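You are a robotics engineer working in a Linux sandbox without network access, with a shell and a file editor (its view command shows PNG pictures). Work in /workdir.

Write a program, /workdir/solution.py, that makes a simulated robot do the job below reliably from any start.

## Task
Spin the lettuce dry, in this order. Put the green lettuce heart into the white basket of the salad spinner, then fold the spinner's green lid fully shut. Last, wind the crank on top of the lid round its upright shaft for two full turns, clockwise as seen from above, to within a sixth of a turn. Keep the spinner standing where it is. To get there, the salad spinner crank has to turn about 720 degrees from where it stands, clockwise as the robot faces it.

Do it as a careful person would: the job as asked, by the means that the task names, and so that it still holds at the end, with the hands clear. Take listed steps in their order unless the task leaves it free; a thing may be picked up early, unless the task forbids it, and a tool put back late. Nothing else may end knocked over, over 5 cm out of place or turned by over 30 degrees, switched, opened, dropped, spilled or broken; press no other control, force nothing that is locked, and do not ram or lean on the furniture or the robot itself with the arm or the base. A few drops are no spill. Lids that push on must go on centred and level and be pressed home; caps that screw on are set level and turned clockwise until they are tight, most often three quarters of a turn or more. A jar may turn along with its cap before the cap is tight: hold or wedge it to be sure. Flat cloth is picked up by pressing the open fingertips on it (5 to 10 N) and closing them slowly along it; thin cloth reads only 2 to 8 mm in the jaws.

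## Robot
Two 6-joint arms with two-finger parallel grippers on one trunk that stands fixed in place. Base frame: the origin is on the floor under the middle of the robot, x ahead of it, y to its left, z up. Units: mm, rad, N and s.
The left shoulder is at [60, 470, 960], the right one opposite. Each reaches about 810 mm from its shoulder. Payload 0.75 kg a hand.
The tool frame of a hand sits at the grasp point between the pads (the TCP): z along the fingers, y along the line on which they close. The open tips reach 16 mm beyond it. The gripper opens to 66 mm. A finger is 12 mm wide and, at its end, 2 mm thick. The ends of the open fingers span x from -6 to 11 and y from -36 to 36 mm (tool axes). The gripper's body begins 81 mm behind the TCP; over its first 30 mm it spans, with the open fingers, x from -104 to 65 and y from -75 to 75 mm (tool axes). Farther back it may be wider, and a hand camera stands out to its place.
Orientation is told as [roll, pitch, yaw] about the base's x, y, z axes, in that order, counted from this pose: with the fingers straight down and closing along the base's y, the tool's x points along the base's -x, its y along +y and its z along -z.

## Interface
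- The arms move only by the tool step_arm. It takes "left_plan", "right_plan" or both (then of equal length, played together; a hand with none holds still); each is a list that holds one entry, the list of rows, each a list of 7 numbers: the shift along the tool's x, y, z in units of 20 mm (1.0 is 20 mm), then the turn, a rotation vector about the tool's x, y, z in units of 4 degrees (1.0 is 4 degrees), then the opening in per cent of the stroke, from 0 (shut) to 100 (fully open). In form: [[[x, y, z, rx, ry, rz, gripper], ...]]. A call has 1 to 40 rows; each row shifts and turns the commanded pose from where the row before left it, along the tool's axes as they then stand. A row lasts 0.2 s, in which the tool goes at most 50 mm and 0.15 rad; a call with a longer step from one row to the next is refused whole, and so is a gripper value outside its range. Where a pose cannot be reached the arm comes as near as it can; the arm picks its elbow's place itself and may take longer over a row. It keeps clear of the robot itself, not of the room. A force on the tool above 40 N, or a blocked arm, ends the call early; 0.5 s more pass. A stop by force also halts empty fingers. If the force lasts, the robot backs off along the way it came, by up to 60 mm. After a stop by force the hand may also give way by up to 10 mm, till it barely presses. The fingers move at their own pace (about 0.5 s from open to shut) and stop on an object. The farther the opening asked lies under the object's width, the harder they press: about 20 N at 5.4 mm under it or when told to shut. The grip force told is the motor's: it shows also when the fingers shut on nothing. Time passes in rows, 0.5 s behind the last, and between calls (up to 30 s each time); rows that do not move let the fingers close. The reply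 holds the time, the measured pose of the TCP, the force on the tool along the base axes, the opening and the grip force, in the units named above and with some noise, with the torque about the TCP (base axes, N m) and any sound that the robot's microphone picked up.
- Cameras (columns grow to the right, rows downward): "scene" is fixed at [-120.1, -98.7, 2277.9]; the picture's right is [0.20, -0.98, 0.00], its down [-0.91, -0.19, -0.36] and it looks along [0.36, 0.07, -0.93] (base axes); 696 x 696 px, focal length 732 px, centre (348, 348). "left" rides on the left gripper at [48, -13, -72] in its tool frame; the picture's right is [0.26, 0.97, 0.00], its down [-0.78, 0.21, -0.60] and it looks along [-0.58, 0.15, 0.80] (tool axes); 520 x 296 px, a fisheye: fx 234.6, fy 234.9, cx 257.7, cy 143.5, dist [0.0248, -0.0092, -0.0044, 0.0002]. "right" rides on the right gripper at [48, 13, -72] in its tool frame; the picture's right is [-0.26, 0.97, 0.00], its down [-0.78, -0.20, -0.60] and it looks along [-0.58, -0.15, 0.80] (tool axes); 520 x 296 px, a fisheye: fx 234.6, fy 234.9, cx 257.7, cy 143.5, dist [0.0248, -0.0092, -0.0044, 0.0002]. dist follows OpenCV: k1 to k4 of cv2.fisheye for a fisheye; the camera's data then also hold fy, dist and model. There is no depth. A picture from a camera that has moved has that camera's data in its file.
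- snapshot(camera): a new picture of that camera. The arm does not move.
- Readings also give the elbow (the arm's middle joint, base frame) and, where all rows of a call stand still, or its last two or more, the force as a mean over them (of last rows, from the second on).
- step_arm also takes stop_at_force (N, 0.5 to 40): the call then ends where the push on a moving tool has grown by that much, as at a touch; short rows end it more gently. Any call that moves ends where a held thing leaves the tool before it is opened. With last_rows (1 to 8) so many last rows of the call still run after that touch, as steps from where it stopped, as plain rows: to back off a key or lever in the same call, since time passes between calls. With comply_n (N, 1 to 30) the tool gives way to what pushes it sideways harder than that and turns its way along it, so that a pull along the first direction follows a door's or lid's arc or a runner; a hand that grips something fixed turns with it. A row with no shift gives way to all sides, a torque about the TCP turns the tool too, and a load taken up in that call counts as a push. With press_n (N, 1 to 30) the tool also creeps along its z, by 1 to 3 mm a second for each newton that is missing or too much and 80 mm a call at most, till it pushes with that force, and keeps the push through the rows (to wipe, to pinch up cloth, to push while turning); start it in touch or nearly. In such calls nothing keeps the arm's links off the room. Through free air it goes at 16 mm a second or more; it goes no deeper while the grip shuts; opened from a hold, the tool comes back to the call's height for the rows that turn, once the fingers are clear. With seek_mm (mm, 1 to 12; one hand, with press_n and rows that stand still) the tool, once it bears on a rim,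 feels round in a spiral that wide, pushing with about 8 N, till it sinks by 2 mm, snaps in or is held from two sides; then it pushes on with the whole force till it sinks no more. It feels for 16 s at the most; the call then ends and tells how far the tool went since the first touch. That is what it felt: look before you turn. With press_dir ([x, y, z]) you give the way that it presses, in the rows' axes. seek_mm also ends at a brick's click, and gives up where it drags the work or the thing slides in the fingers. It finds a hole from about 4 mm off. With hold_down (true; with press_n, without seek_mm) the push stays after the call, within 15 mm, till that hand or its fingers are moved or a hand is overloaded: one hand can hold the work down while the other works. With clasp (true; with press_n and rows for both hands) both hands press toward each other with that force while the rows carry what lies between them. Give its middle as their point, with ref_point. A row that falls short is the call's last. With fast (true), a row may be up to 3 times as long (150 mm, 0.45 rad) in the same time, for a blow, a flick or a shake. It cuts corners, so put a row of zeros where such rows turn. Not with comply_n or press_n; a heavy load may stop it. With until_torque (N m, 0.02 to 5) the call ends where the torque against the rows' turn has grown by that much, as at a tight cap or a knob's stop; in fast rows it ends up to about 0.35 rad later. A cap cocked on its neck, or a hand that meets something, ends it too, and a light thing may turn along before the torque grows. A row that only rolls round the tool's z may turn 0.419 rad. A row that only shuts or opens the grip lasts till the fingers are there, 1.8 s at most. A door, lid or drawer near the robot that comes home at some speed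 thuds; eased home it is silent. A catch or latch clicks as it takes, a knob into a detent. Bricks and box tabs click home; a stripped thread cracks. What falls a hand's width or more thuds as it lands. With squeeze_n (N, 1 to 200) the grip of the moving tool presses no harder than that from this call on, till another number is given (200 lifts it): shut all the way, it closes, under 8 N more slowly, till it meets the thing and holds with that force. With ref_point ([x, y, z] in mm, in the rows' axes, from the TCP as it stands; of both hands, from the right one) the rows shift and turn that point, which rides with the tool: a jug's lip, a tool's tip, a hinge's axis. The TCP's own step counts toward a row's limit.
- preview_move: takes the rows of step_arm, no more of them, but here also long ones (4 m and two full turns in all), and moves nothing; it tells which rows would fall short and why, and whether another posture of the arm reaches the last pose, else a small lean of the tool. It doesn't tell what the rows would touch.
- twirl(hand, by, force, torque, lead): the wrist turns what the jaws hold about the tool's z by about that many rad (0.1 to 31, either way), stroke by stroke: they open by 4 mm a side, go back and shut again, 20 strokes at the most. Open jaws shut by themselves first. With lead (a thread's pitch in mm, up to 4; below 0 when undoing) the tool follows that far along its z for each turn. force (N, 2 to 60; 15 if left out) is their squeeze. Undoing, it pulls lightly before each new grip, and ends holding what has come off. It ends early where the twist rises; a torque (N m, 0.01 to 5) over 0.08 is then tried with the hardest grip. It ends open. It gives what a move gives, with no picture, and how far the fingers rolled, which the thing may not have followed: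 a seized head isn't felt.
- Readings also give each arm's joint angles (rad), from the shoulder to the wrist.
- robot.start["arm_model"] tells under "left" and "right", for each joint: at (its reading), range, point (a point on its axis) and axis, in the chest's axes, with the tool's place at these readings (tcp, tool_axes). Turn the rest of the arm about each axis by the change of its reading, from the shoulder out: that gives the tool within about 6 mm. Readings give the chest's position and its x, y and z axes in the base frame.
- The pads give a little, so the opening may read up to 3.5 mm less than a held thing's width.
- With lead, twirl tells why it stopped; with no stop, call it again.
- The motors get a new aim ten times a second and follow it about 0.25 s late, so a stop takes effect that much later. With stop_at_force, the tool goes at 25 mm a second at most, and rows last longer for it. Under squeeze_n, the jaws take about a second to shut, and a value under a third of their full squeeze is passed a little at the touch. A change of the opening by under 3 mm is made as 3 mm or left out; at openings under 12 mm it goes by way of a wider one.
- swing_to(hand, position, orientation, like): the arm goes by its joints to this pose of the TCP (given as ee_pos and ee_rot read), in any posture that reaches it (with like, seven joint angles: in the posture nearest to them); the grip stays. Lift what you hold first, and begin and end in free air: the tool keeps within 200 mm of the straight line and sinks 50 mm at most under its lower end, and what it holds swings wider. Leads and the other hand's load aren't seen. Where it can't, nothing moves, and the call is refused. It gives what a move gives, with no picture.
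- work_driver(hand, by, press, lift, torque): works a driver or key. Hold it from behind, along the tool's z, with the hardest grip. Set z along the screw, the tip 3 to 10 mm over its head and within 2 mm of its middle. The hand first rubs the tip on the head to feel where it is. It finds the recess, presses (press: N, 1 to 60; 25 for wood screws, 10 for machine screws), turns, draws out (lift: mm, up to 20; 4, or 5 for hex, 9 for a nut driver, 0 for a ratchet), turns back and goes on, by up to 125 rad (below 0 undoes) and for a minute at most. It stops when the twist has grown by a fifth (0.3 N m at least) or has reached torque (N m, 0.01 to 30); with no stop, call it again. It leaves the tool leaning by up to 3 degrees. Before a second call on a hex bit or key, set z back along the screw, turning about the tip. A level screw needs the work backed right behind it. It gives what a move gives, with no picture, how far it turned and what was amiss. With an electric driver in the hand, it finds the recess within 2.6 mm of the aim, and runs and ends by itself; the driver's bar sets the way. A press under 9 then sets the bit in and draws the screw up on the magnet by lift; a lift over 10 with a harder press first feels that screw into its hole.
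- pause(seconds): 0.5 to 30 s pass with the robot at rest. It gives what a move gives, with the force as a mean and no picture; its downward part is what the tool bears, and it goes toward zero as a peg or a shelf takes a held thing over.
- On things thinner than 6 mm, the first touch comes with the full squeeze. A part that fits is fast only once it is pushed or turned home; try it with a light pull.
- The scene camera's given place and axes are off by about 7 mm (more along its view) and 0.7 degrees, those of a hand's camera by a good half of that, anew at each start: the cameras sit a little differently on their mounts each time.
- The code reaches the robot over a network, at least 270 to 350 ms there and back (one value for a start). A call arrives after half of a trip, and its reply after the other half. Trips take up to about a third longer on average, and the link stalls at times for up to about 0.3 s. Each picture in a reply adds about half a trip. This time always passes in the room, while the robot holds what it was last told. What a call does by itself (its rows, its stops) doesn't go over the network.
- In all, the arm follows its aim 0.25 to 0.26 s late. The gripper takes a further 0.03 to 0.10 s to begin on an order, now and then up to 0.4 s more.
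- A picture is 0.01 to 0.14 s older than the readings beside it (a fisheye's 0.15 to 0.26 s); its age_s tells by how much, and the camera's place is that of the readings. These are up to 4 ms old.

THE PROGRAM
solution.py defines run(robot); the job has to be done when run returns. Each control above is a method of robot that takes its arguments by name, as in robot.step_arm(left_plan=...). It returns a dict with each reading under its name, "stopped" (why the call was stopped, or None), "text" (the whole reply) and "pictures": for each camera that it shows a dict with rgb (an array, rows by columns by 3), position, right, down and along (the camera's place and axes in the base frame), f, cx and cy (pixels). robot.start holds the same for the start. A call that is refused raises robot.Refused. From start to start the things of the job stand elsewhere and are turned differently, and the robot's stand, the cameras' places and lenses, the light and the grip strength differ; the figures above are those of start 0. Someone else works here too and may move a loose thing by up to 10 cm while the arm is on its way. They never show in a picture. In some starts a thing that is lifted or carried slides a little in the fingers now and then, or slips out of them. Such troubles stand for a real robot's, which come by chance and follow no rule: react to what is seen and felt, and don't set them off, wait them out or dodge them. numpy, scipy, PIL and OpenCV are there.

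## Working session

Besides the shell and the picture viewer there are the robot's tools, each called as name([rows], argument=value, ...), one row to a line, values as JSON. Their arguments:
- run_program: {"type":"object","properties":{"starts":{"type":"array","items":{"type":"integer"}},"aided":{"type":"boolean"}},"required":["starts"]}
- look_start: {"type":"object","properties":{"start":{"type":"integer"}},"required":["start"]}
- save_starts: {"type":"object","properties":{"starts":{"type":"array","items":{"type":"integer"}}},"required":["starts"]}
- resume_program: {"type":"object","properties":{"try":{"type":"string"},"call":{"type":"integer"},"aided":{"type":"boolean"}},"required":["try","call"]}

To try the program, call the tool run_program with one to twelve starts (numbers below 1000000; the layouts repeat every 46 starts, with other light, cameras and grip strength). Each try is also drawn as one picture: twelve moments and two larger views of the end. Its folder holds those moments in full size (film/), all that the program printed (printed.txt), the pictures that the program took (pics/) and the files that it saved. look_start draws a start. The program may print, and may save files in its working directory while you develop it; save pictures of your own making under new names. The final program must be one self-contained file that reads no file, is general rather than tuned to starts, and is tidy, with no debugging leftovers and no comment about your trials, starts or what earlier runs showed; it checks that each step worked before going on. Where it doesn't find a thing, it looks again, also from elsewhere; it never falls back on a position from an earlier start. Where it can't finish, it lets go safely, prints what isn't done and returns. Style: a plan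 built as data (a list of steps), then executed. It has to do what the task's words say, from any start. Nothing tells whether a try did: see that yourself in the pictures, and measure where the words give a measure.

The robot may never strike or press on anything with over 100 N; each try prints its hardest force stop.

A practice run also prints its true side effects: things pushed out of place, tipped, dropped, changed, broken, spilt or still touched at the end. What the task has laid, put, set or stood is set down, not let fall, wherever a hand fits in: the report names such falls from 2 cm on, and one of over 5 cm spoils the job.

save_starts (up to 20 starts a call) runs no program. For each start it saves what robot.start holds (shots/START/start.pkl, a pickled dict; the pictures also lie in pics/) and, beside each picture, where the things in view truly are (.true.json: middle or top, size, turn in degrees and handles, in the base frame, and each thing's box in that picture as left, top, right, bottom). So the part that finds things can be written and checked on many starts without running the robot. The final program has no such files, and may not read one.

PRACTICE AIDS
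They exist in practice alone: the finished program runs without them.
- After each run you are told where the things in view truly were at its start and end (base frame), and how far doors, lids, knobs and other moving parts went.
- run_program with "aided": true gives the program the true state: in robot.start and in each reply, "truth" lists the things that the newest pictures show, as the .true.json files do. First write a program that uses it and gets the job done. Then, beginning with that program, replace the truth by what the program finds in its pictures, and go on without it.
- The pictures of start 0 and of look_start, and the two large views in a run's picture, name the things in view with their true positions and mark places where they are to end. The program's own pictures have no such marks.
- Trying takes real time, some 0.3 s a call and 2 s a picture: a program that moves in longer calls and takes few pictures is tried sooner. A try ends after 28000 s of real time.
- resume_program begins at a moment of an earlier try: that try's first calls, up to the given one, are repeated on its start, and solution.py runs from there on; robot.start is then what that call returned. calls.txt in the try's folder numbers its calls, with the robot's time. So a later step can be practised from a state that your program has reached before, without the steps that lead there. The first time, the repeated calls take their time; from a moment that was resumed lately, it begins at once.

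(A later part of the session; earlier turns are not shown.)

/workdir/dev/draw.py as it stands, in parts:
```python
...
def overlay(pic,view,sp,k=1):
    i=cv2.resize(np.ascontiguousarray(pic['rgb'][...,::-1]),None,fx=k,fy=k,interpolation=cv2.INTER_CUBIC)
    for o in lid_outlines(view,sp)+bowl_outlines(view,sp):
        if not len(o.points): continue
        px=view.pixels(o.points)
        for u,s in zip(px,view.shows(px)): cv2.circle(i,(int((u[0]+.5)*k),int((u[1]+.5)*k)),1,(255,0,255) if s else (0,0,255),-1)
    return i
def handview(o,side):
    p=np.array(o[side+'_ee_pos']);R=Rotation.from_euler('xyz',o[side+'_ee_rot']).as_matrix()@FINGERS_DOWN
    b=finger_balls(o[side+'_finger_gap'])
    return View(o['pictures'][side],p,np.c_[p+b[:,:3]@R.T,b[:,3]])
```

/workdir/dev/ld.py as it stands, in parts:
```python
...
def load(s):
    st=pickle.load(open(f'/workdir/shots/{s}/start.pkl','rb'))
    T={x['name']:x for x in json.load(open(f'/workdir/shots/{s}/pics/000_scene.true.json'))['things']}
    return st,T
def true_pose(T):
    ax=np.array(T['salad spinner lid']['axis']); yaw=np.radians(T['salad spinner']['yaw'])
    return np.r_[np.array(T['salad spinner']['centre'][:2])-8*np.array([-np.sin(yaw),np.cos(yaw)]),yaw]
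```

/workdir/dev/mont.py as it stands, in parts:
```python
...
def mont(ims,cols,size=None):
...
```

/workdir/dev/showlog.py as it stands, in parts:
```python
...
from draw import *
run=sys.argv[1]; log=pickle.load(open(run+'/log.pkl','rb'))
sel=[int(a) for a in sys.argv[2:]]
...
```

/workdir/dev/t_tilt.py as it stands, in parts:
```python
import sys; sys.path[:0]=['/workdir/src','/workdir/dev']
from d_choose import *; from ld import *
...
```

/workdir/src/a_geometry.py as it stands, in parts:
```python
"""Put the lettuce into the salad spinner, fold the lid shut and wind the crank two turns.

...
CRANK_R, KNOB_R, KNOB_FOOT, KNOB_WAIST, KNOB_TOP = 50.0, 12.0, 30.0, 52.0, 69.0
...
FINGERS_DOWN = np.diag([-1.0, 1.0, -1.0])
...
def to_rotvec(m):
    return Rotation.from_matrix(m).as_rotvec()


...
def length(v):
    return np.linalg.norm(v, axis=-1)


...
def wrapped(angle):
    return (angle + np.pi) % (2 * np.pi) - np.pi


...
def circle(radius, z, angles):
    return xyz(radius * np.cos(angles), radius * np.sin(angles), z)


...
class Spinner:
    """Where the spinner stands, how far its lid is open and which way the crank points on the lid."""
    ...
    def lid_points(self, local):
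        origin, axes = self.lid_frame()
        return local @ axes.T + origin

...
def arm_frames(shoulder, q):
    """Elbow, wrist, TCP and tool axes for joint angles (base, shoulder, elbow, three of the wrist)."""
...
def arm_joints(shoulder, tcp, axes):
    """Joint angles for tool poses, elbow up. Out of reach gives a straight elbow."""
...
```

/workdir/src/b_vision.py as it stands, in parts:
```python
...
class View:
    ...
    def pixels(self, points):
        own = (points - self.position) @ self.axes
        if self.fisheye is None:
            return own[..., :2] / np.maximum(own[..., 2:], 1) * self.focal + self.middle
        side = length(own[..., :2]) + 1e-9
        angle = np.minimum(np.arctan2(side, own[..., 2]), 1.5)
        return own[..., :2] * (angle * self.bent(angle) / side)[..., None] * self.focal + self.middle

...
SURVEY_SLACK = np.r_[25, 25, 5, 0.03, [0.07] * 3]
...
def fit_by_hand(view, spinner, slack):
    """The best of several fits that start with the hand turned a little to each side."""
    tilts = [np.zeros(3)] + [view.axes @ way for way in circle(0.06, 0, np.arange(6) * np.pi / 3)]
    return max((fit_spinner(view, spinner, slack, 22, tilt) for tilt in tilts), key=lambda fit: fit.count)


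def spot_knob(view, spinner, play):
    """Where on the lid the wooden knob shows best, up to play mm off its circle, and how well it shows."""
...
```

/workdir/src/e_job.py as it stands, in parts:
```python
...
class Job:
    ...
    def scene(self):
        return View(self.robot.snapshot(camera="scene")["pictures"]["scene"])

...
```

View /tmp/log.png

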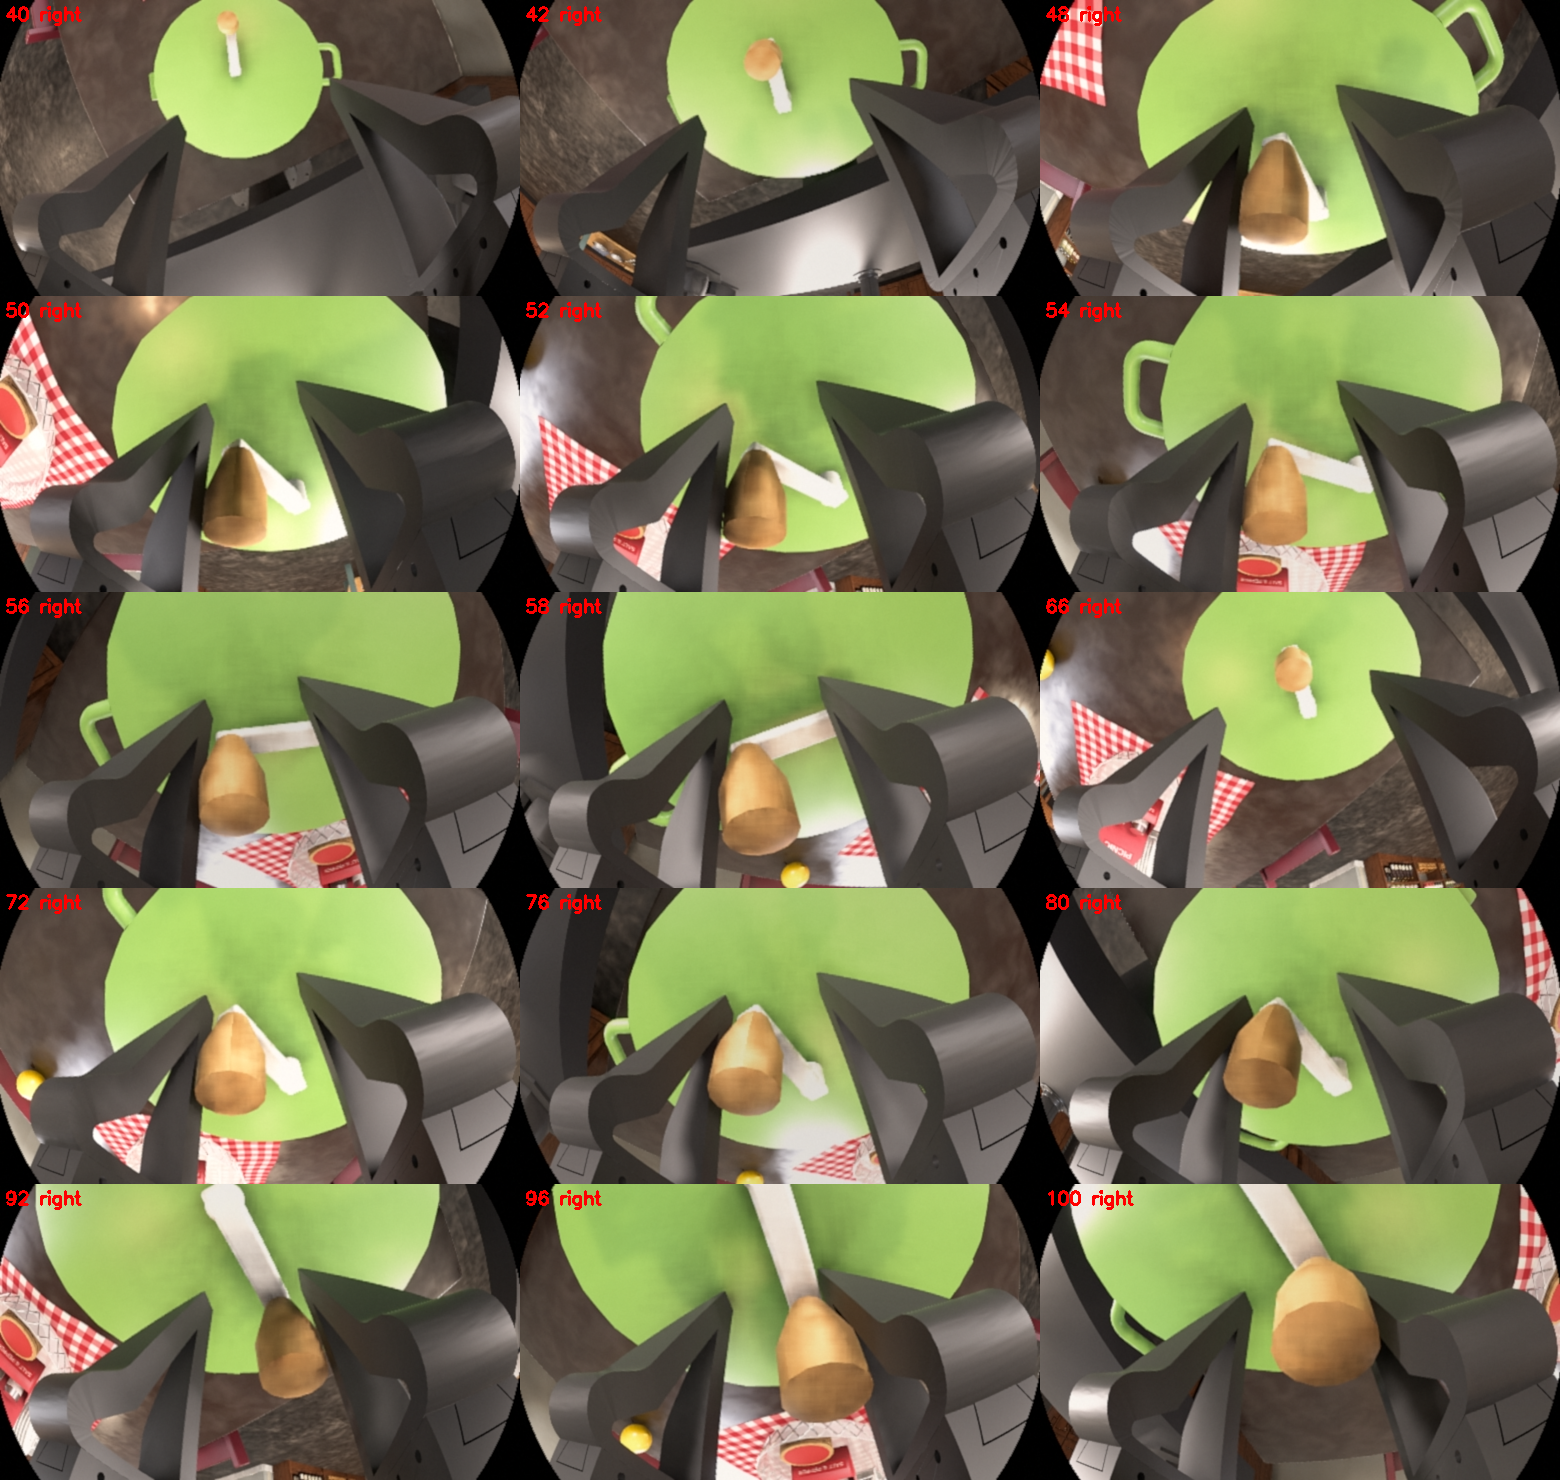

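```bash
cd /workdir && cat > dev/t_stroke.py <<'E'
import sys,pickle,time; sys.path[:0]=['/workdir/src','/workdir/dev']
from e_job import *; from draw import *
np.set_printoptions(legacy='1.25',suppress=True)
run=sys.argv[1]; log=pickle.load(open(run+'/log.pkl','rb')); ims=[]
for d in log:
    cam=list(d['pictures'])[0]
    if cam=='scene' or not d['spinner'] or d['spinner']['lid']: continue
    T={t['name']:t for t in d['truth']}; x,y,yaw=true_pose(T); sp=Spinner(**d['spinner']); v=handview(d,cam)
    k=T['salad spinner crank']['handles'][0]
    f=fit_by_hand(v,sp,SURVEY_SLACK*[1,1,2,3,1,1,1]); kn,sc=spot_knob(f.view,f.spinner,15)
    kw=f.spinner.lid_points(kn); tilt=np.degrees(to_rotvec(f.view.axes@v.axes.T))
    ang=np.degrees(wrapped(np.arctan2(*(kw-f.spinner.at)[1::-1])-yaw-np.radians(T['salad spinner crank']['now'])))
    print(d['n'],np.round(d[cam+'_ee_pos']),'off',(f.spinner.at-[x,y,0]).round(),'tilt',tilt.round(1),'yaw',np.degrees(wrapped(f.spinner.yaw-yaw)).round(),round(f.lid_share,2),f.count,'knob r',length(kn).round(),'ang',ang.round(),'koff',(kw-k)[:2].round(),round(sc,2),'T',T['salad spinner']['tilt'])
    i=overlay(d['pictures'][cam],f.view,f.spinner); cv2.putText(i,str(d['n']),(5,20),0,.6,(0,0,255),2)
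    for h in(KNOB_FOOT,KNOB_TOP):
        for u in f.view.pixels(f.spinner.lid_points(kn+circle(KNOB_R,h,np.arange(16)*np.pi/8))): cv2.circle(i,tuple(int(a) for a in u),1,(255,0,0),-1)
    ims.append(i)
cv2.imwrite('/tmp/log.png',mont(ims[:int(sys.argv[2]) if len(sys.argv)>2 else 15],3))
E
python3 dev/t_stroke.py runs/008_start0; python3 dev/t_stroke.py runs/008_start2
```

```text
48 [ 354.   99. 1088.] off [ 7. 18. 10.] tilt [ 1.2 -0.1  3. ] yaw -1.0 0.93 88 knob r 50.0 ang 1.0 koff [ 8. 17.] 1.48 T 0
50 [332.  58. 999.] off [2. 3. 8.] tilt [2.  0.4 2.9] yaw -1.0 0.9 54 knob r 53.0 ang 0.0 koff [-0.  0.] 1.29 T 0
55 [310.  66. 909.] off [-4. -5.  5.] tilt [0.  1.3 3.6] yaw -3.0 0.92 54 knob r 56.0 ang 2.0 koff [-10.  -9.] 0.77 T 0
57 [309.  95. 911.] off [-4. -2.  6.] tilt [ 0.8 -0.3  3.2] yaw -2.0 0.94 50 knob r 63.0 ang 2.0 koff [-18.   0.] 0.87 T 0
59 [329. 119. 912.] off [-7.  0.  7.] tilt [ 0.3 -0.9  0.2] yaw 3.0 1.0 35 knob r 64.0 ang -3.0 koff [-14.  13.] 0.79 T 0
61 [359. 129. 923.] off [-6.  5.  8.] tilt [-0.2  0.4  3.4] yaw -3.0 0.95 38 knob r 61.0 ang -7.0 koff [-1. 17.] 0.76 T 0
63 [391. 118. 923.] off [-3.  9.  5.] tilt [1.1 0.7 2.5] yaw -1.0 0.92 54 knob r 52.0 ang -8.0 koff [4. 7.] 0.93 T 0
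65 [409.  97. 923.] off [-1.  8.  8.] tilt [-0.1  0.6 -0. ] yaw 3.0 0.97 35 knob r 61.0 ang -10.0 koff [13.  8.] 0.86 T 0
67 [414.  74. 923.] off [4. 9. 6.] tilt [0.7 0.4 0. ] yaw 3.0 0.75 27 knob r 49.0 ang -13.0 koff [ 5. -2.] 0.79 T 0
71 [ 345.   76. 1104.] off [ 1. 15. 11.] tilt [0.4 1.  2.8] yaw -2.0 0.93 89 knob r 47.0 ang -6.0 koff [-1. 10.] 1.48 T 0
73 [ 402.   96. 1001.] off [2. 1. 6.] tilt [ 0.4 -0.4  2. ] yaw -2.0 0.91 42 knob r 43.0 ang -4.0 koff [-4. -2.] 1.37 T 0
78 [393.  58. 925.] off [-3.  3.  7.] tilt [ 0.4  0.7 -0.1] yaw 2.0 0.83 25 knob r 54.0 ang -7.0 koff [-0. -3.] 0.66 T 0
80 [367.  38. 921.] off [-1.  6.  8.] tilt [ 1.1 -0.1  0.1] yaw 2.0 0.9 28 knob r 61.0 ang -5.0 koff [-0. -5.] 0.47 T 0
82 [337.  42. 910.] off [-2.  5.  8.] tilt [1.  0.7 0.2] yaw 2.0 0.67 18 knob r 56.0 ang -1.0 koff [-4. -1.] 0.58 T 0
84 [312.  55. 911.] off [3. 3. 8.] tilt [ 0.3 -1.3  2.7] yaw -2.0 0.61 17 knob r 47.0 ang -2.0 koff [6. 5.] 0.65 T 0
86 [300.  79. 913.] off [1. 4. 7.] tilt [ 0.9 -0.6  2.6] yaw -2.0 0.85 35 knob r 40.0 ang -4.0 koff [12.  7.] 0.68 T 0
88 [302. 103. 914.] off [ 0. -1.  6.] tilt [0.1 0.  0.2] yaw 2.0 0.67 22 knob r 55.0 ang -1.0 koff [-4.  1.] 0.65 T 0
96 [ 365.  108. 1045.] off [3. 6. 7.] tilt [2.5 1.3 1.2] yaw -3.0 0.94 90 knob r 49.0 ang -0.0 koff [5. 5.] 1.5 T 0
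98 [320. 103. 995.] off [-5.  0.  8.] tilt [0.9 0.  1.6] yaw -3.0 0.94 49 knob r 47.0 ang -1.0 koff [-2. -1.] 1.23 T 0
104 [325. 111. 912.] off [-8. -1.  6.] tilt [-0.4 -0.2  0.4] yaw -1.0 0.94 34 knob r 62.0 ang -6.0 koff [-14.  10.] 0.72 T 0
106 [346. 126. 914.] off [-9.  3.  7.] tilt [-0.  -0.   0.3] yaw -1.0 0.94 32 knob r 64.0 ang -6.0 koff [-9. 18.] 0.84 T 0
108 [373. 124. 919.] off [-5.  6.  6.] tilt [0.1 0.1 1.7] yaw -3.0 0.83 43 knob r 61.0 ang -5.0 koff [-0. 16.] 0.84 T 0
110 [398. 110. 918.] off [-3. 10.  5.] tilt [1.  0.4 1.2] yaw -3.0 0.93 52 knob r 58.0 ang -7.0 koff [ 7. 13.] 0.86 T 0
112 [410.  90. 918.] off [0. 9. 7.] tilt [0.5 0.5 0. ] yaw 0.0 0.97 32 knob r 61.0 ang -8.0 koff [14.  8.] 0.81 T 0
114 [412.  66. 918.] off [6. 6. 5.] tilt [0.5 0.1 1.5] yaw -2.0 0.75 27 knob r 47.0 ang -10.0 koff [ 4. -2.] 0.77 T 0
118 [ 334.   97. 1064.] off [-3. 11. 11.] tilt [-0.1 -0.2  1.3] yaw -2.0 0.92 87 knob r 47.0 ang -7.0 koff [-5.  5.] 1.4 T 0
120 [399.  83. 996.] off [-3.  3.  7.] tilt [ 0.8  0.6 -0.2] yaw -0.0 1.0 37 knob r 44.0 ang -8.0 koff [-8. -3.] 1.33 T 0
126 [392.  55. 923.] off [-3.  3.  7.] tilt [ 0.6  0.6 -0.1] yaw -0.0 0.79 23 knob r 55.0 ang -5.0 koff [ 0. -2.] 0.58 T 0
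128 [369.  39. 918.] off [-1.  5.  7.] tilt [ 1.1 -0.1  0.1] yaw -0.0 0.93 27 knob r 58.0 ang -6.0 koff [-3. -4.] 0.46 T 0
130 [343.  39. 908.] off [-4.  4.  7.] tilt [1.2 1.1 0.1] yaw -0.0 0.72 21 knob r 58.0 ang 2.0 koff [-4. -3.] 0.53 T 0
132 [326.  48. 908.] off [-0.  3.  7.] tilt [0.6 0.2 0.2] yaw -0.0 0.43 9 knob r 58.0 ang 1.0 koff [-4. -2.] 0.64 T 0
134 [310.  62. 910.] off [2. 1. 7.] tilt [ 0.3 -1.   1.7] yaw -3.0 0.75 27 knob r 47.0 ang -1.0 koff [5. 4.] 0.59 T 0
138 [ 321.   96. 1072.] off [-5.  9. 11.] tilt [-0.3  0.3  1.2] yaw -2.0 0.94 88 knob r 47.0 ang 2.0 koff [-1.  9.] 0.94 T 0
40 [ 355. -109. 1102.] off [ -1. -13.   9.] tilt [ 0.3  3.  -0.9] yaw -2.0 0.93 77 knob r 49.0 ang 2.0 koff [ -2. -11.] 1.24 T 0
42 [ 443. -137. 1003.] off [ 7. -6.  2.] tilt [ 2.6  0.2 -0.7] yaw -2.0 0.82 53 knob r 47.0 ang 0.0 koff [ 4. -5.] 1.18 T 0
48 [ 439. -163.  905.] off [ 6. -6.  2.] tilt [ 2.8  0.4 -1.3] yaw -1.0 0.76 45 knob r 42.0 ang 4.0 koff [4. 2.] 0.57 T 0
50 [ 412. -176.  907.] off [ 4. -8.  4.] tilt [ 1.7 -0.9 -0.1] yaw -4.0 0.67 24 knob r 49.0 ang -3.0 koff [ 1. -7.] 0.69 T 0
52 [ 383. -169.  908.] off [ 3. -8.  2.] tilt [ 3.1  1.  -1.8] yaw -1.0 0.79 34 knob r 58.0 ang 132.0 koff [48. 78.] 0.64 T 0
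54 [ 363. -145.  912.] off [ 4. -8.  4.] tilt [ 4.  -0.  -1.1] yaw -0.0 0.78 49 knob r 62.0 ang 123.0 koff [88. 40.] 0.7 T 1
56 [ 366. -112.  921.] off [ 8. -8. 13.] tilt [ 4.4 -1.1 -1.4] yaw 8.0 0.62 24 knob r 42.0 ang -30.0 koff [-6.  3.] 0.51 T 6
58 [375. -83. 924.] off [  5. -19.  17.] tilt [ 0.7 -2.7 -0.1] yaw 18.0 0.5 18 knob r 46.0 ang -74.0 koff [-12.  23.] 0.37 T 12
60 [388. -60. 929.] off [ 12. -39.   8.] tilt [-2.2 -2.2 -0.2] yaw 46.0 0.12 7 knob r 35.0 ang 21.0 koff [ -1. -39.] 0.59 T 16
64 [ 417. -168. 1152.] off [ -3. -11.  -1.] tilt [ 2.3  0.4 -0.1] yaw 30.0 0.69 61 knob r 46.0 ang 1.0 koff [ 1. -8.] 1.21 T 0
66 [ 354. -113.  994.] off [ 0. -9.  0.] tilt [ 2.8  2.5 -0. ] yaw 30.0 0.88 46 knob r 44.0 ang 2.0 koff [ 6. -6.] 1.28 T 0
72 [342. -96. 911.] off [-1. -7. -0.] tilt [1.8 2.  2.5] yaw 26.0 0.55 34 knob r 48.0 ang -1.0 koff [-0. -7.] 0.84 T 0
74 [339. -69. 910.] off [ 1. -4.  2.] tilt [2.2 1.4 2.5] yaw 26.0 0.59 35 knob r 54.0 ang 3.0 koff [-3. -7.] 0.81 T 0
76 [347. -42. 910.] off [ 3. -4.  4.] tilt [ 2.7  0.7 -0. ] yaw 30.0 0.63 22 knob r 62.0 ang -8.0 koff [-5.  8.] 0.66 T 0
78 [366. -25. 909.] off [ 8. -1.  7.] tilt [ 2.7 -0.3  1.8] yaw 27.0 0.86 31 knob r 59.0 ang 172.0 koff [ 70. -91.] 0.68 T 0
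80 [392. -21. 910.] off [ 3. -7.  7.] tilt [-1.7  1.2  0.2] yaw 30.0 0.55 26 knob r 65.0 ang 127.0 koff [ -33. -103.] 0.6 T 0
84 [ 378.  -92. 1106.] off [  3. -14.   1.] tilt [0.7 0.2 3.2] yaw 25.0 0.69 68 knob r 52.0 ang 2.0 koff [  1. -13.] 1.42 T 0
86 [386. -37. 990.] off [  6. -16.   7.] tilt [ 0.   0.8 -0. ] yaw 30.0 0.82 32 knob r 50.0 ang -2.0 koff [  8. -16.] 1.22 T 0
92 [411. -38. 914.] off [  5. -14.   4.] tilt [-0.1  0.6 -0. ] yaw 30.0 0.96 25 knob r 61.0 ang 1.0 koff [ 8. -4.] 0.48 T 0
94 [433. -62. 902.] off [  7. -16.   2.] tilt [-0.4 -0.9 -0. ] yaw 30.0 0.74 23 knob r 56.0 ang 11.0 koff [ 8. -4.] 0.51 T 0
96 [433. -96. 897.] off [  3. -13.   1.] tilt [-0.  -0.3  0. ] yaw 30.0 0.35 15 knob r 40.0 ang 20.0 koff [-6.  3.] 0.47 T 0
98 [ 415. -122.  899.] off [  2. -12.   0.] tilt [ 0.  0. -0.] yaw 30.0 0.4 14 knob r 36.0 ang 6.0 koff [-4.  1.] 0.44 T 0
100 [ 394. -134.  900.] off [  2. -10.  -0.] tilt [ 0.5  0.1 -0.1] yaw 30.0 0.53 20 knob r 46.0 ang 3.0 koff [ 3. -5.] 0.68 T 0
102 [ 369. -130.  901.] off [  5. -11.  -0.] tilt [ 0.2 -0.6 -0. ] yaw 30.0 0.34 16 knob r 44.0 ang -4.0 koff [ 2. -5.] 0.86 T 0
106 [ 385. -133. 1127.] off [-6. -8. -0.] tilt [2.3 1.4 2.9] yaw 25.0 0.72 71 knob r 47.0 ang 6.0 koff [-1. -6.] 1.66 T 0
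108 [ 382. -126.  993.] off [-1. -4.  4.] tilt [4.5 2.8 0.1] yaw 30.0 0.8 40 knob r 49.0 ang 5.0 koff [ 4. -3.] 1.03 T 0
114 [ 360. -126.  899.] off [ 3. -7.  2.] tilt [3.1 1.1 0.1] yaw 30.0 0.76 26 knob r 49.0 ang 164.0 koff [43. 82.] 0.6 T 0
116 [ 336. -106.  902.] off [-0. -5.  0.] tilt [2.6 1.9 2.5] yaw 26.0 0.47 29 knob r 46.0 ang 5.0 koff [ 6. -4.] 0.7 T 0
118 [330. -79. 912.] off [ 2. -3.  4.] tilt [3.2 0.7 2.6] yaw 26.0 0.58 36 knob r 56.0 ang 152.0 koff [102.  15.] 0.67 T 0
120 [334. -49. 910.] off [ 3. -4.  5.] tilt [ 3.3  0.2 -0.3] yaw 35.0 0.69 25 knob r 48.0 ang -3.0 koff [ 3. -2.] 0.55 T 0
122 [348. -28. 912.] off [ 5. -5.  7.] tilt [ 2.9 -0.1 -0.2] yaw 44.0 0.66 27 knob r 65.0 ang 105.0 koff [ 61. -75.] 0.58 T 2
124 [373. -20. 915.] off [  2. -17.  14.] tilt [-4.4 -0.6 -1.5] yaw 56.0 0.65 30 knob r 40.0 ang -27.0 koff [ 8. -0.] 0.67 T 7
128 [ 386.  -79. 1113.] off [  5. -29.  -1.] tilt [-1.2 -0.2  0. ] yaw 51.0 0.6 56 knob r 48.0 ang -13.0 koff [ 10. -19.] 1.36 T 0
130 [344. -44. 993.] off [  7. -16.   3.] tilt [ 0.3  1.1 -0.3] yaw 51.0 0.79 34 knob r 47.0 ang -6.0 koff [ 12. -12.] 1.28 T 0
136 [360. -14. 912.] off [  4. -18.   5.] tilt [-0.5  1.5 -0.1] yaw 51.0 0.6 18 knob r 61.0 ang -15.0 koff [6. 0.] 0.53 T 0
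138 [398. -17. 912.] off [  8. -16.   3.] tilt [-0.2  0.1 -0. ] yaw 52.0 0.85 23 knob r 41.0 ang 11.0 koff [ -0. -25.] 0.44 T 0
140 [422. -34. 911.] off [  7. -17.   1.] tilt [-0.8  0.7  0.2] yaw 52.0 0.71 24 knob r 62.0 ang 11.0 koff [ 9. -2.] 0.53 T 0
142 [432. -59. 905.] off [  6. -19.  -1.] tilt [-0.9  0.1  0.2] yaw 52.0 0.58 19 knob r 53.0 ang 15.0 koff [10. -5.] 0.53 T 0
144 [425. -85. 896.] off [  3. -17.  -1.] tilt [-0.8  0.   0.2] yaw 52.0 0.31 15 knob r 38.0 ang 18.0 koff [1. 2.] 0.56 T 0
148 [ 393.  -83. 1105.] off [ -2. -20.  -3.] tilt [ 0.4  0.3 -0. ] yaw 52.0 0.65 61 knob r 47.0 ang 7.0 koff [  1. -14.] 1.52 T 0
```

View /tmp/log.png

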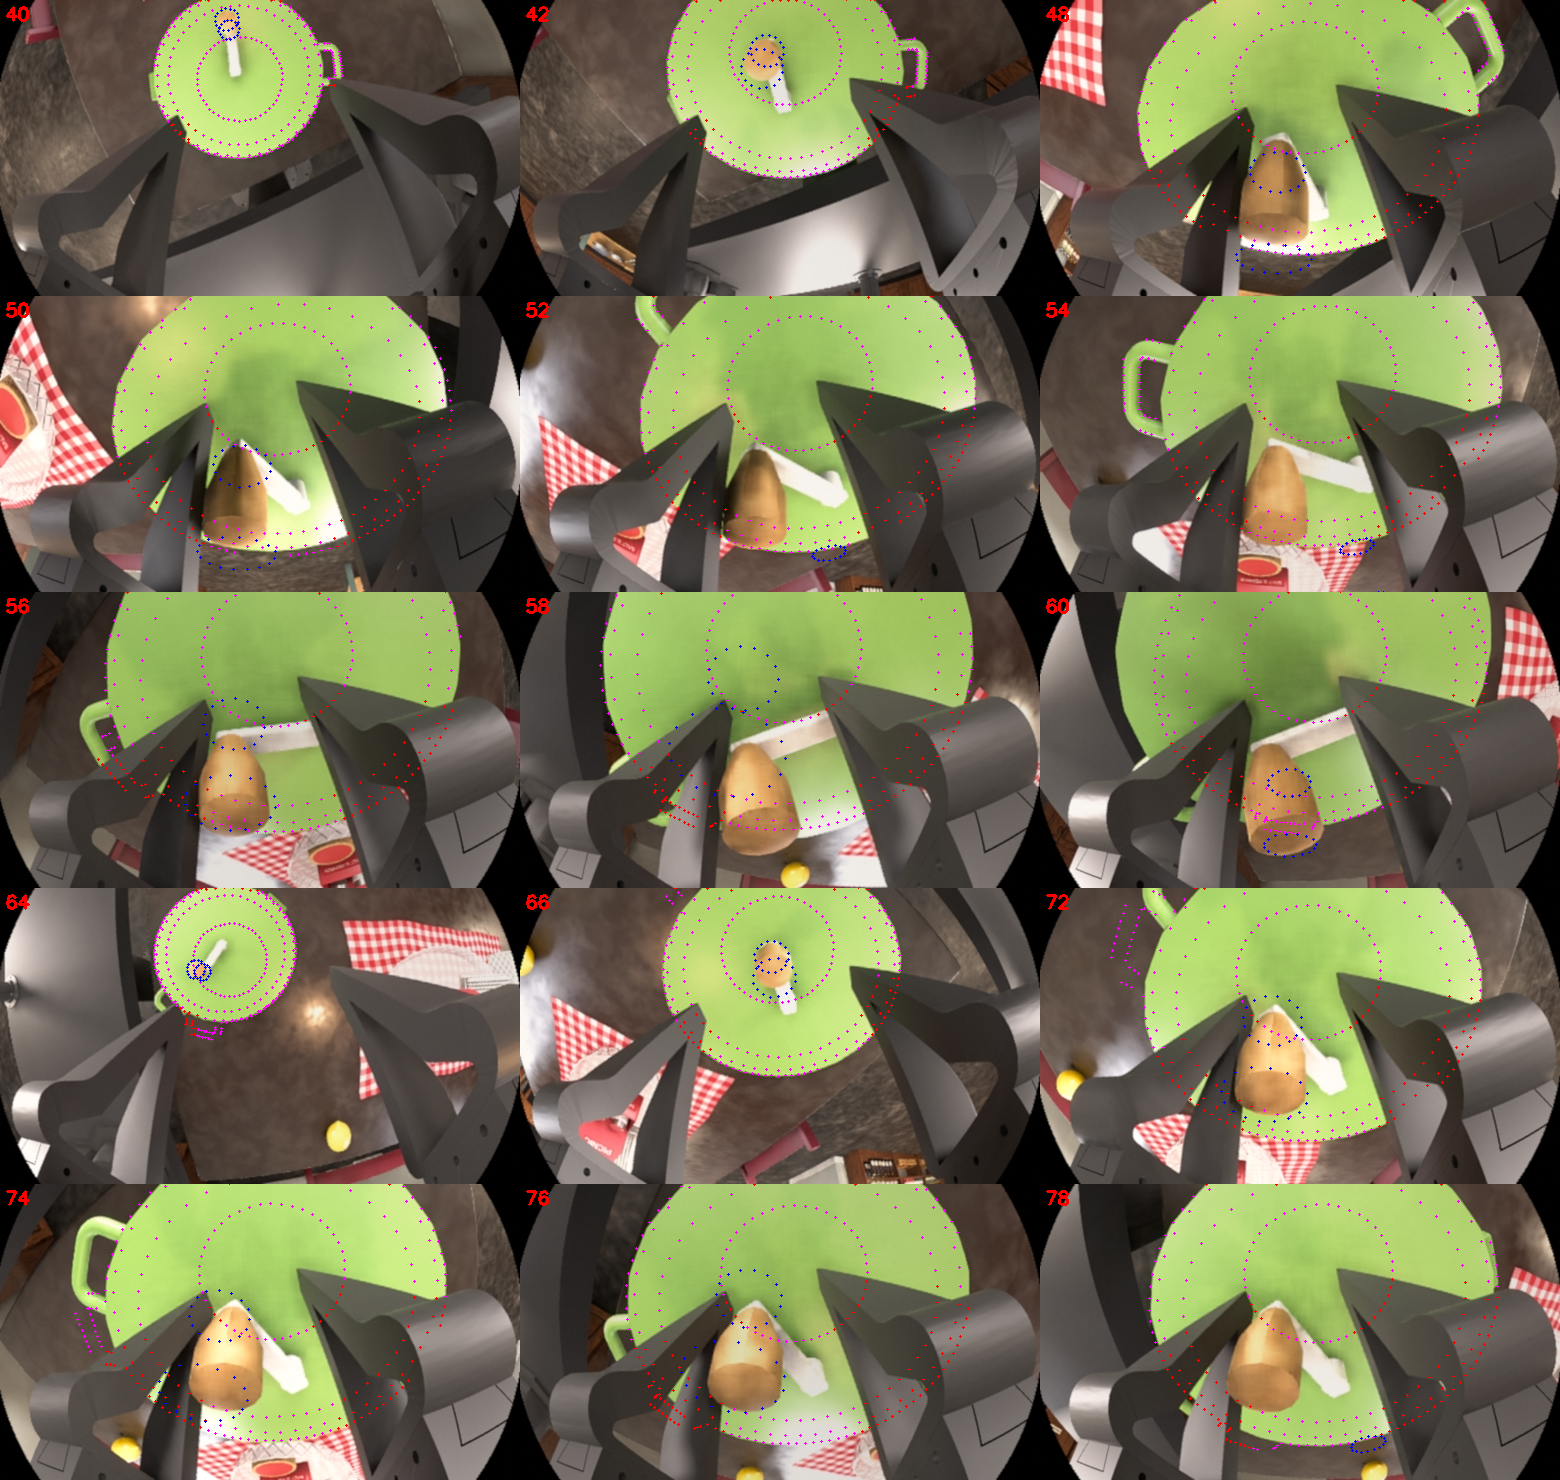

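```bash
cd /workdir && cat > dev/t_fric.py <<'E'
import sys,pickle,glob; sys.path[:0]=['/workdir/src','/workdir/dev']
from e_job import *; from draw import *
np.set_printoptions(legacy='1.25',suppress=True,linewidth=200)
def jac(sh,q):
    e,w,p,R=arm_frames(sh,q); J=[]
    for i in range(6):
        d=q.copy(); d[i]+=1e-5; _,_,p2,R2=arm_frames(sh,d); J.append(np.r_[(p2-p)/1000,to_rotvec(R2@R.T)]/1e-5)
    return np.array(J).T
if __name__=='__main__':
  for run in sys.argv[1:]:
    print(run)
    for d in pickle.load(open(run+'/log.pkl','rb')):
        cam=list(d['pictures'])[0]
        if cam=='scene': continue
        sh=np.array([60,470 if cam=='left' else -470,960.]); p=np.array(d[cam+'_ee_pos']);R=Rotation.from_euler('xyz',d[cam+'_ee_rot']).as_matrix()@FINGERS_DOWN
        q=arm_joints(sh,p,R); F=np.array(d[cam+'_ft_force']); tau=jac(sh,q).T@np.r_[F,d[cam+'_torque']]
        print(d['n'],cam[0],q.round(2),'|F|',length(F).round(),'tau',tau.round(2))
E
python3 dev/t_fric.py runs/008_start0 runs/008_start2 runs/006_start17 runs/005_start15
```

```text
runs/008_start0
4 r [ 0.59  0.24  1.21  0.52  1.56 -0.08] |F| 18.0 tau [ 1.6   1.3   5.36 -0.84  3.77  0.05]
6 r [ 0.69  0.54  1.56 -0.    1.05  0.46] |F| 17.0 tau [-0.17  1.46  5.91 -0.02  3.12 -0.03]
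8 r [ 0.65  0.53  1.58 -0.01  1.04  0.45] |F| 12.0 tau [-0.18 -1.53 -4.28 -0.17 -1.94 -0.01]
11 r [ 0.63  0.67  1.55 -0.01  0.92  0.41] |F| 16.0 tau [0.5  0.99 5.38 0.25 3.04 0.03]
19 r [1.   1.16 0.31 0.23 1.39 0.02] |F| 37.0 tau [ 1.71  4.7   7.54 -0.12  7.07 -0.07]
34 l [-1.49  0.56  0.88  0.42  1.58 -1.19] |F| 19.0 tau [ 1.62  1.66  5.06 -0.47  4.02  0.02]
36 l [-0.59  0.66  0.62 -0.82  1.27 -1.06] |F| 14.0 tau [-2.1   0.26  2.51  0.32  3.14  0.06]
48 l [-1.    0.33  1.17  0.25  1.27  2.54] |F| 6.0 tau [ 0.11  3.25  2.46 -0.36  0.71 -0.01]
50 l [-0.99  0.69  0.87  0.01  1.59 -1.75] |F| 22.0 tau [0.12 1.85 5.63 0.14 3.8  0.05]
55 l [-1.02  0.69  1.17  0.01  1.32 -1.29] |F| 22.0 tau [-0.24 -0.22 -5.62 -0.22 -3.99 -0.1 ]
57 l [-0.99  0.61  1.31  0.01  1.26 -0.59] |F| 19.0 tau [-0.64  0.12 -5.07 -0.41 -3.87 -0.05]
59 l [-0.92  0.58  1.34  0.    1.25  0.13] |F| 17.0 tau [-1.2   0.05 -4.61 -0.51 -3.34 -0.04]
61 l [-0.85  0.59  1.29  0.    1.28  0.86] |F| 19.0 tau [-0.45  1.99  6.19 -0.04  3.4   0.04]
63 l [-0.82  0.69  1.12  0.01  1.34  1.54] |F| 22.0 tau [0.58 2.23 6.59 0.18 3.91 0.06]
65 l [-0.82  0.8   0.94  0.01  1.42  2.07] |F| 23.0 tau [1.64 2.36 6.28 0.54 4.07 0.02]
67 l [-0.85  0.88  0.8   0.02  1.48  2.58] |F| 17.0 tau [3.34 1.14 4.08 1.22 3.39 0.06]
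71 l [-1.06  0.44  0.96  0.3   1.44  2.55] |F| 22.0 tau [-0.44 -0.86 -5.35  0.41 -3.99 -0.01]
73 l [-0.83  0.76  0.75  0.01  1.65 -1.1 ] |F| 12.0 tau [-0.41  0.46  2.78 -0.05  2.59  0.04]
78 l [-0.9   0.87  0.8   0.01  1.48 -0.24] |F| 24.0 tau [ 1.58  3.04  6.39  0.54  4.21 -0.01]
80 l [-0.96  0.88  0.8   0.01  1.48  0.35] |F| 13.0 tau [ 1.72 -2.44 -3.7   0.69 -2.09 -0.05]
82 l [-1.    0.82  0.95  0.02  1.41  0.94] |F| 26.0 tau [ 2.25 -1.49 -6.64  0.84 -4.79 -0.01]
84 l [-1.03  0.73  1.11  0.01  1.35  1.46] |F| 22.0 tau [ 0.3  -0.34 -5.57  0.3  -4.07  0.03]
86 l [-1.02  0.64  1.25  0.01  1.3   2.01] |F| 22.0 tau [-0.14 -0.34 -5.84 -0.12 -3.98 -0.04]
88 l [-0.99  0.57  1.35  0.01  1.25  2.59] |F| 20.0 tau [-1.2   0.41 -4.94 -0.61 -3.52 -0.04]
96 l [-0.64  0.55  1.05 -0.58  1.54 -0.88] |F| 18.0 tau [-2.09  0.72  4.56  0.71  3.85  0.04]
98 l [-0.95  0.52  1.15 -0.    1.48 -0.46] |F| 3.0 tau [ 0.26 -1.16 -0.89 -0.02 -0.1  -0.03]
104 l [-0.93  0.59  1.33 -0.    1.25 -0.09] |F| 13.0 tau [-0.94 -0.37 -3.78 -0.3  -2.72 -0.02]
106 l [-0.88  0.59  1.32 -0.    1.26  0.5 ] |F| 13.0 tau [-0.95  2.84  4.76 -0.45  1.9  -0.04]
108 l [-0.83  0.64  1.22 -0.    1.3   1.08] |F| 20.0 tau [-0.75  1.65  6.   -0.18  3.52  0.06]
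110 l [-0.82  0.74  1.07  0.    1.36  1.62] |F| 21.0 tau [-0.06  1.68  5.88 -0.14  3.72 -0.06]
112 l [-0.83  0.82  0.91  0.    1.42  2.14] |F| 23.0 tau [ 0.26  1.75  6.03 -0.02  4.21 -0.02]
114 l [-0.86  0.91  0.76  0.01  1.49  2.64] |F| 25.0 tau [ 1.69  2.65  6.36  0.52  4.52 -0.02]
118 l [-1.17  0.5   1.06  0.58  1.56  2.06] |F| 20.0 tau [-1.93 -0.18 -4.5   0.44 -3.44  0.02]
120 l [-0.85  0.79  0.7   0.    1.66 -0.84] |F| 11.0 tau [-0.61 -0.13  2.25 -0.12  2.6   0.03]
126 l [-0.9   0.88  0.79  0.    1.48 -0.15] |F| 24.0 tau [ 1.65  2.39  6.16  0.51  4.35 -0.07]
128 l [-0.95  0.89  0.8   0.01  1.48  0.33] |F| 17.0 tau [ 1.15 -2.76 -4.75  0.49 -2.86 -0.1 ]
130 l [-0.99  0.85  0.9   0.01  1.44  0.82] |F| 24.0 tau [ 1.19 -1.74 -6.28  0.38 -4.52 -0.09]
132 l [-1.01  0.78  1.03  0.01  1.38  1.23] |F| 25.0 tau [ 0.9  -1.04 -6.43  0.55 -4.66  0.01]
134 l [-1.02  0.71  1.15  0.01  1.33  1.65] |F| 23.0 tau [ 0.49 -0.75 -6.13  0.18 -4.28 -0.02]
138 l [-1.2   0.47  1.07  0.57  1.58  2.3 ] |F| 20.0 tau [-1.89  0.11 -4.44  0.4  -3.53 -0.02]
runs/008_start2
4 r [ 0.7   0.01  1.43  0.16  1.48 -0.29] |F| 15.0 tau [ 0.22  1.12  5.03 -0.4   3.23  0.02]
6 r [ 0.24  0.3   1.88  0.    0.94 -0.03] |F| 7.0 tau [ 0.26 -2.13 -2.32  0.2  -0.17  0.  ]
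8 r [ 0.13  0.29  1.95 -0.    0.92 -0.12] |F| 16.0 tau [ 0.27 -0.12 -4.96  0.05 -2.72 -0.04]
11 r [ 0.14  0.45  1.94 -0.    0.76 -0.14] |F| 13.0 tau [0.12 1.02 4.82 0.19 2.22 0.08]
19 r [ 0.76  0.78  0.99  0.12  1.42 -2.4 ] |F| 23.0 tau [-0.16  1.92  6.14 -0.49  3.99 -0.03]
26 r [ 0.94  0.57  1.25 -0.28  1.2  -2.27] |F| 22.0 tau [ 0.64 -0.22 -5.58 -0.37 -3.84 -0.01]
28 r [ 1.46  0.66  0.67 -0.5   1.73  1.19] |F| 29.0 tau [-2.95  2.49  6.36  0.5   5.02 -0.05]
30 r [0.68 0.55 0.68 0.47 1.21 1.06] |F| 19.0 tau [ 2.02  1.47  4.56 -0.2   4.27 -0.02]
40 r [ 1.09  0.61  0.74 -0.5   1.82 -1.93] |F| 8.0 tau [0.07 3.73 2.35 0.92 0.12 0.  ]
42 r [ 0.72  0.75  0.76 -0.01  1.63 -2.07] |F| 8.0 tau [ 0.19 -2.99 -2.28 -0.01 -0.24  0.04]
48 r [ 0.68  0.74  1.1  -0.01  1.33 -1.53] |F| 25.0 tau [ 0.56 -1.23 -6.68  0.27 -4.48  0.01]
50 r [ 0.7   0.63  1.28 -0.01  1.26 -0.85] |F| 23.0 tau [-1.18 -0.69 -6.44 -0.61 -4.33 -0.05]
52 r [ 0.76  0.58  1.36 -0.01  1.24 -0.13] |F| 21.0 tau [-1.33 -0.01 -5.53 -0.44 -3.9   0.07]
54 r [ 0.83  0.58  1.34 -0.01  1.24  0.61] |F| 18.0 tau [-1.61  2.58  6.1  -0.61  2.86  0.1 ]
56 r [ 0.87  0.65  1.2  -0.01  1.31  1.3 ] |F| 28.0 tau [-1.5   1.06  7.62 -0.5   5.05  0.1 ]
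58 r [ 0.89  0.74  1.03 -0.    1.38  1.84] |F| 31.0 tau [ 1.2  -0.31  7.13  0.44  5.95  0.02]
60 r [0.89 0.83 0.87 0.02 1.43 2.34] |F| 27.0 tau [ 5.65 -1.76  4.24  2.07  4.5  -0.22]
64 r [0.58 0.39 0.88 0.29 1.54 2.1 ] |F| 26.0 tau [-0.82 -1.68 -6.36  0.39 -4.64  0.02]
66 r [ 0.88  0.56  1.1  -0.    1.48  0.09] |F| 4.0 tau [-0.19 -2.09 -1.44 -0.01 -0.37  0.04]
72 r [ 0.93  0.65  1.24 -0.01  1.26  0.61] |F| 19.0 tau [-0.7   1.46  5.86 -0.21  3.72 -0.02]
74 r [ 0.97  0.72  1.12 -0.01  1.31  1.17] |F| 25.0 tau [-0.74  2.47  7.41 -0.33  4.46  0.  ]
76 r [ 0.98  0.82  0.95 -0.01  1.38  1.71] |F| 26.0 tau [0.03 2.66 7.35 0.14 4.81 0.05]
78 r [ 0.97  0.93  0.76 -0.    1.47  2.22] |F| 30.0 tau [1.1  4.3  8.33 0.36 5.54 0.01]
80 r [0.93 1.02 0.59 0.   1.54 2.71] |F| 33.0 tau [2.05 4.21 8.02 0.8  6.03 0.03]
84 r [ 0.87  0.37  1.05 -0.01  1.28  2.61] |F| 22.0 tau [ 0.16 -0.62 -5.65 -0.05 -4.11 -0.03]
86 r [ 0.93  0.94  0.47 -0.01  1.74 -0.77] |F| 35.0 tau [-0.1   4.2   7.62  0.02  6.2   0.04]
92 r [ 0.89  1.    0.6  -0.    1.54 -0.13] |F| 29.0 tau [ 1.49  3.93  7.28  0.53  5.41 -0.07]
94 r [ 0.83  1.01  0.63 -0.    1.53  0.47] |F| 29.0 tau [ 1.34 -3.75 -7.19  0.45 -5.3  -0.04]
96 r [ 0.79  0.9   0.85 -0.    1.42  1.09] |F| 30.0 tau [ 1.15 -2.38 -7.67  0.32 -5.54 -0.08]
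98 r [ 0.78  0.78  1.06 -0.    1.34  1.74] |F| 27.0 tau [ 0.61 -0.78 -6.8   0.29 -4.94 -0.01]
100 r [ 0.79  0.69  1.2  -0.01  1.28  2.31] |F| 25.0 tau [-0.63 -0.45 -6.54 -0.33 -4.51 -0.02]
102 r [ 0.84  0.65  1.28 -0.01  1.25  2.92] |F| 23.0 tau [-1.34 -0.61 -6.21 -0.47 -4.06 -0.01]
106 r [0.79 0.26 1.15 0.02 1.24 2.51] |F| 23.0 tau [ 0.36 -0.83 -6.03  0.12 -4.04 -0.04]
108 r [ 0.82  0.59  1.05 -0.01  1.49 -0.72] |F| 6.0 tau [-0.27 -1.56  0.34 -0.05  0.81  0.03]
114 r [ 0.86  0.64  1.3  -0.01  1.24 -0.23] |F| 23.0 tau [-0.71 -0.46 -6.31 -0.44 -4.17 -0.08]
116 r [ 0.93  0.63  1.29 -0.02  1.25  0.5 ] |F| 13.0 tau [-0.81  3.46  4.68 -0.11  1.55  0.05]
118 r [ 0.97  0.67  1.19 -0.01  1.29  1.08] |F| 24.0 tau [-0.79  2.59  7.44 -0.2   4.24  0.06]
120 r [ 0.99  0.77  1.03 -0.    1.36  1.64] |F| 29.0 tau [1.62 1.78 7.67 0.51 5.22 0.07]
122 r [0.99 0.87 0.86 0.   1.43 2.16] |F| 32.0 tau [3.24 2.77 8.05 1.22 5.65 0.13]
124 r [0.96 0.96 0.68 0.01 1.51 2.66] |F| 32.0 tau [4.29 1.94 6.98 1.28 5.82 0.01]
128 r [0.78 0.58 0.7  0.26 1.59 2.37] |F| 31.0 tau [-1.06 -2.17 -6.99  0.3  -5.64  0.04]
130 r [ 0.98  0.76  0.77 -0.    1.61 -1.72] |F| 9.0 tau [-0.65 -3.27 -3.01 -0.16 -0.95  0.04]
136 r [ 0.99  0.94  0.72 -0.    1.48 -0.93] |F| 31.0 tau [ 2.53  3.47  7.89  0.86  5.72 -0.02]
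138 r [ 0.93  1.    0.61 -0.01  1.49 -0.32] |F| 7.0 tau [ 1.21 -0.48  1.06  0.45  1.62 -0.1 ]
140 r [ 0.88  1.    0.61 -0.    1.48  0.27] |F| 15.0 tau [ 1.69  0.52  2.85  0.55  2.51 -0.14]
142 r [ 0.84  1.    0.63 -0.    1.52  0.78] |F| 21.0 tau [ 1.07 -2.73 -5.46  0.51 -4.22 -0.03]
144 r [ 0.81  0.91  0.84 -0.    1.43  1.31] |F| 32.0 tau [ 1.72 -2.01 -7.76  0.49 -5.85 -0.04]
148 r [0.72 0.58 0.75 0.35 1.56 2.02] |F| 8.0 tau [-0.28  2.28 -0.11 -0.29 -1.5  -0.02]
runs/006_start17Traceback (most recent call last):
  File "/workdir/dev/t_fric.py", line 13, in <module>
    cam=list(d['pictures'])[0]
             ~^^^^^^^^^^^^
TypeError: tuple indices must be integers or slices, not str
```

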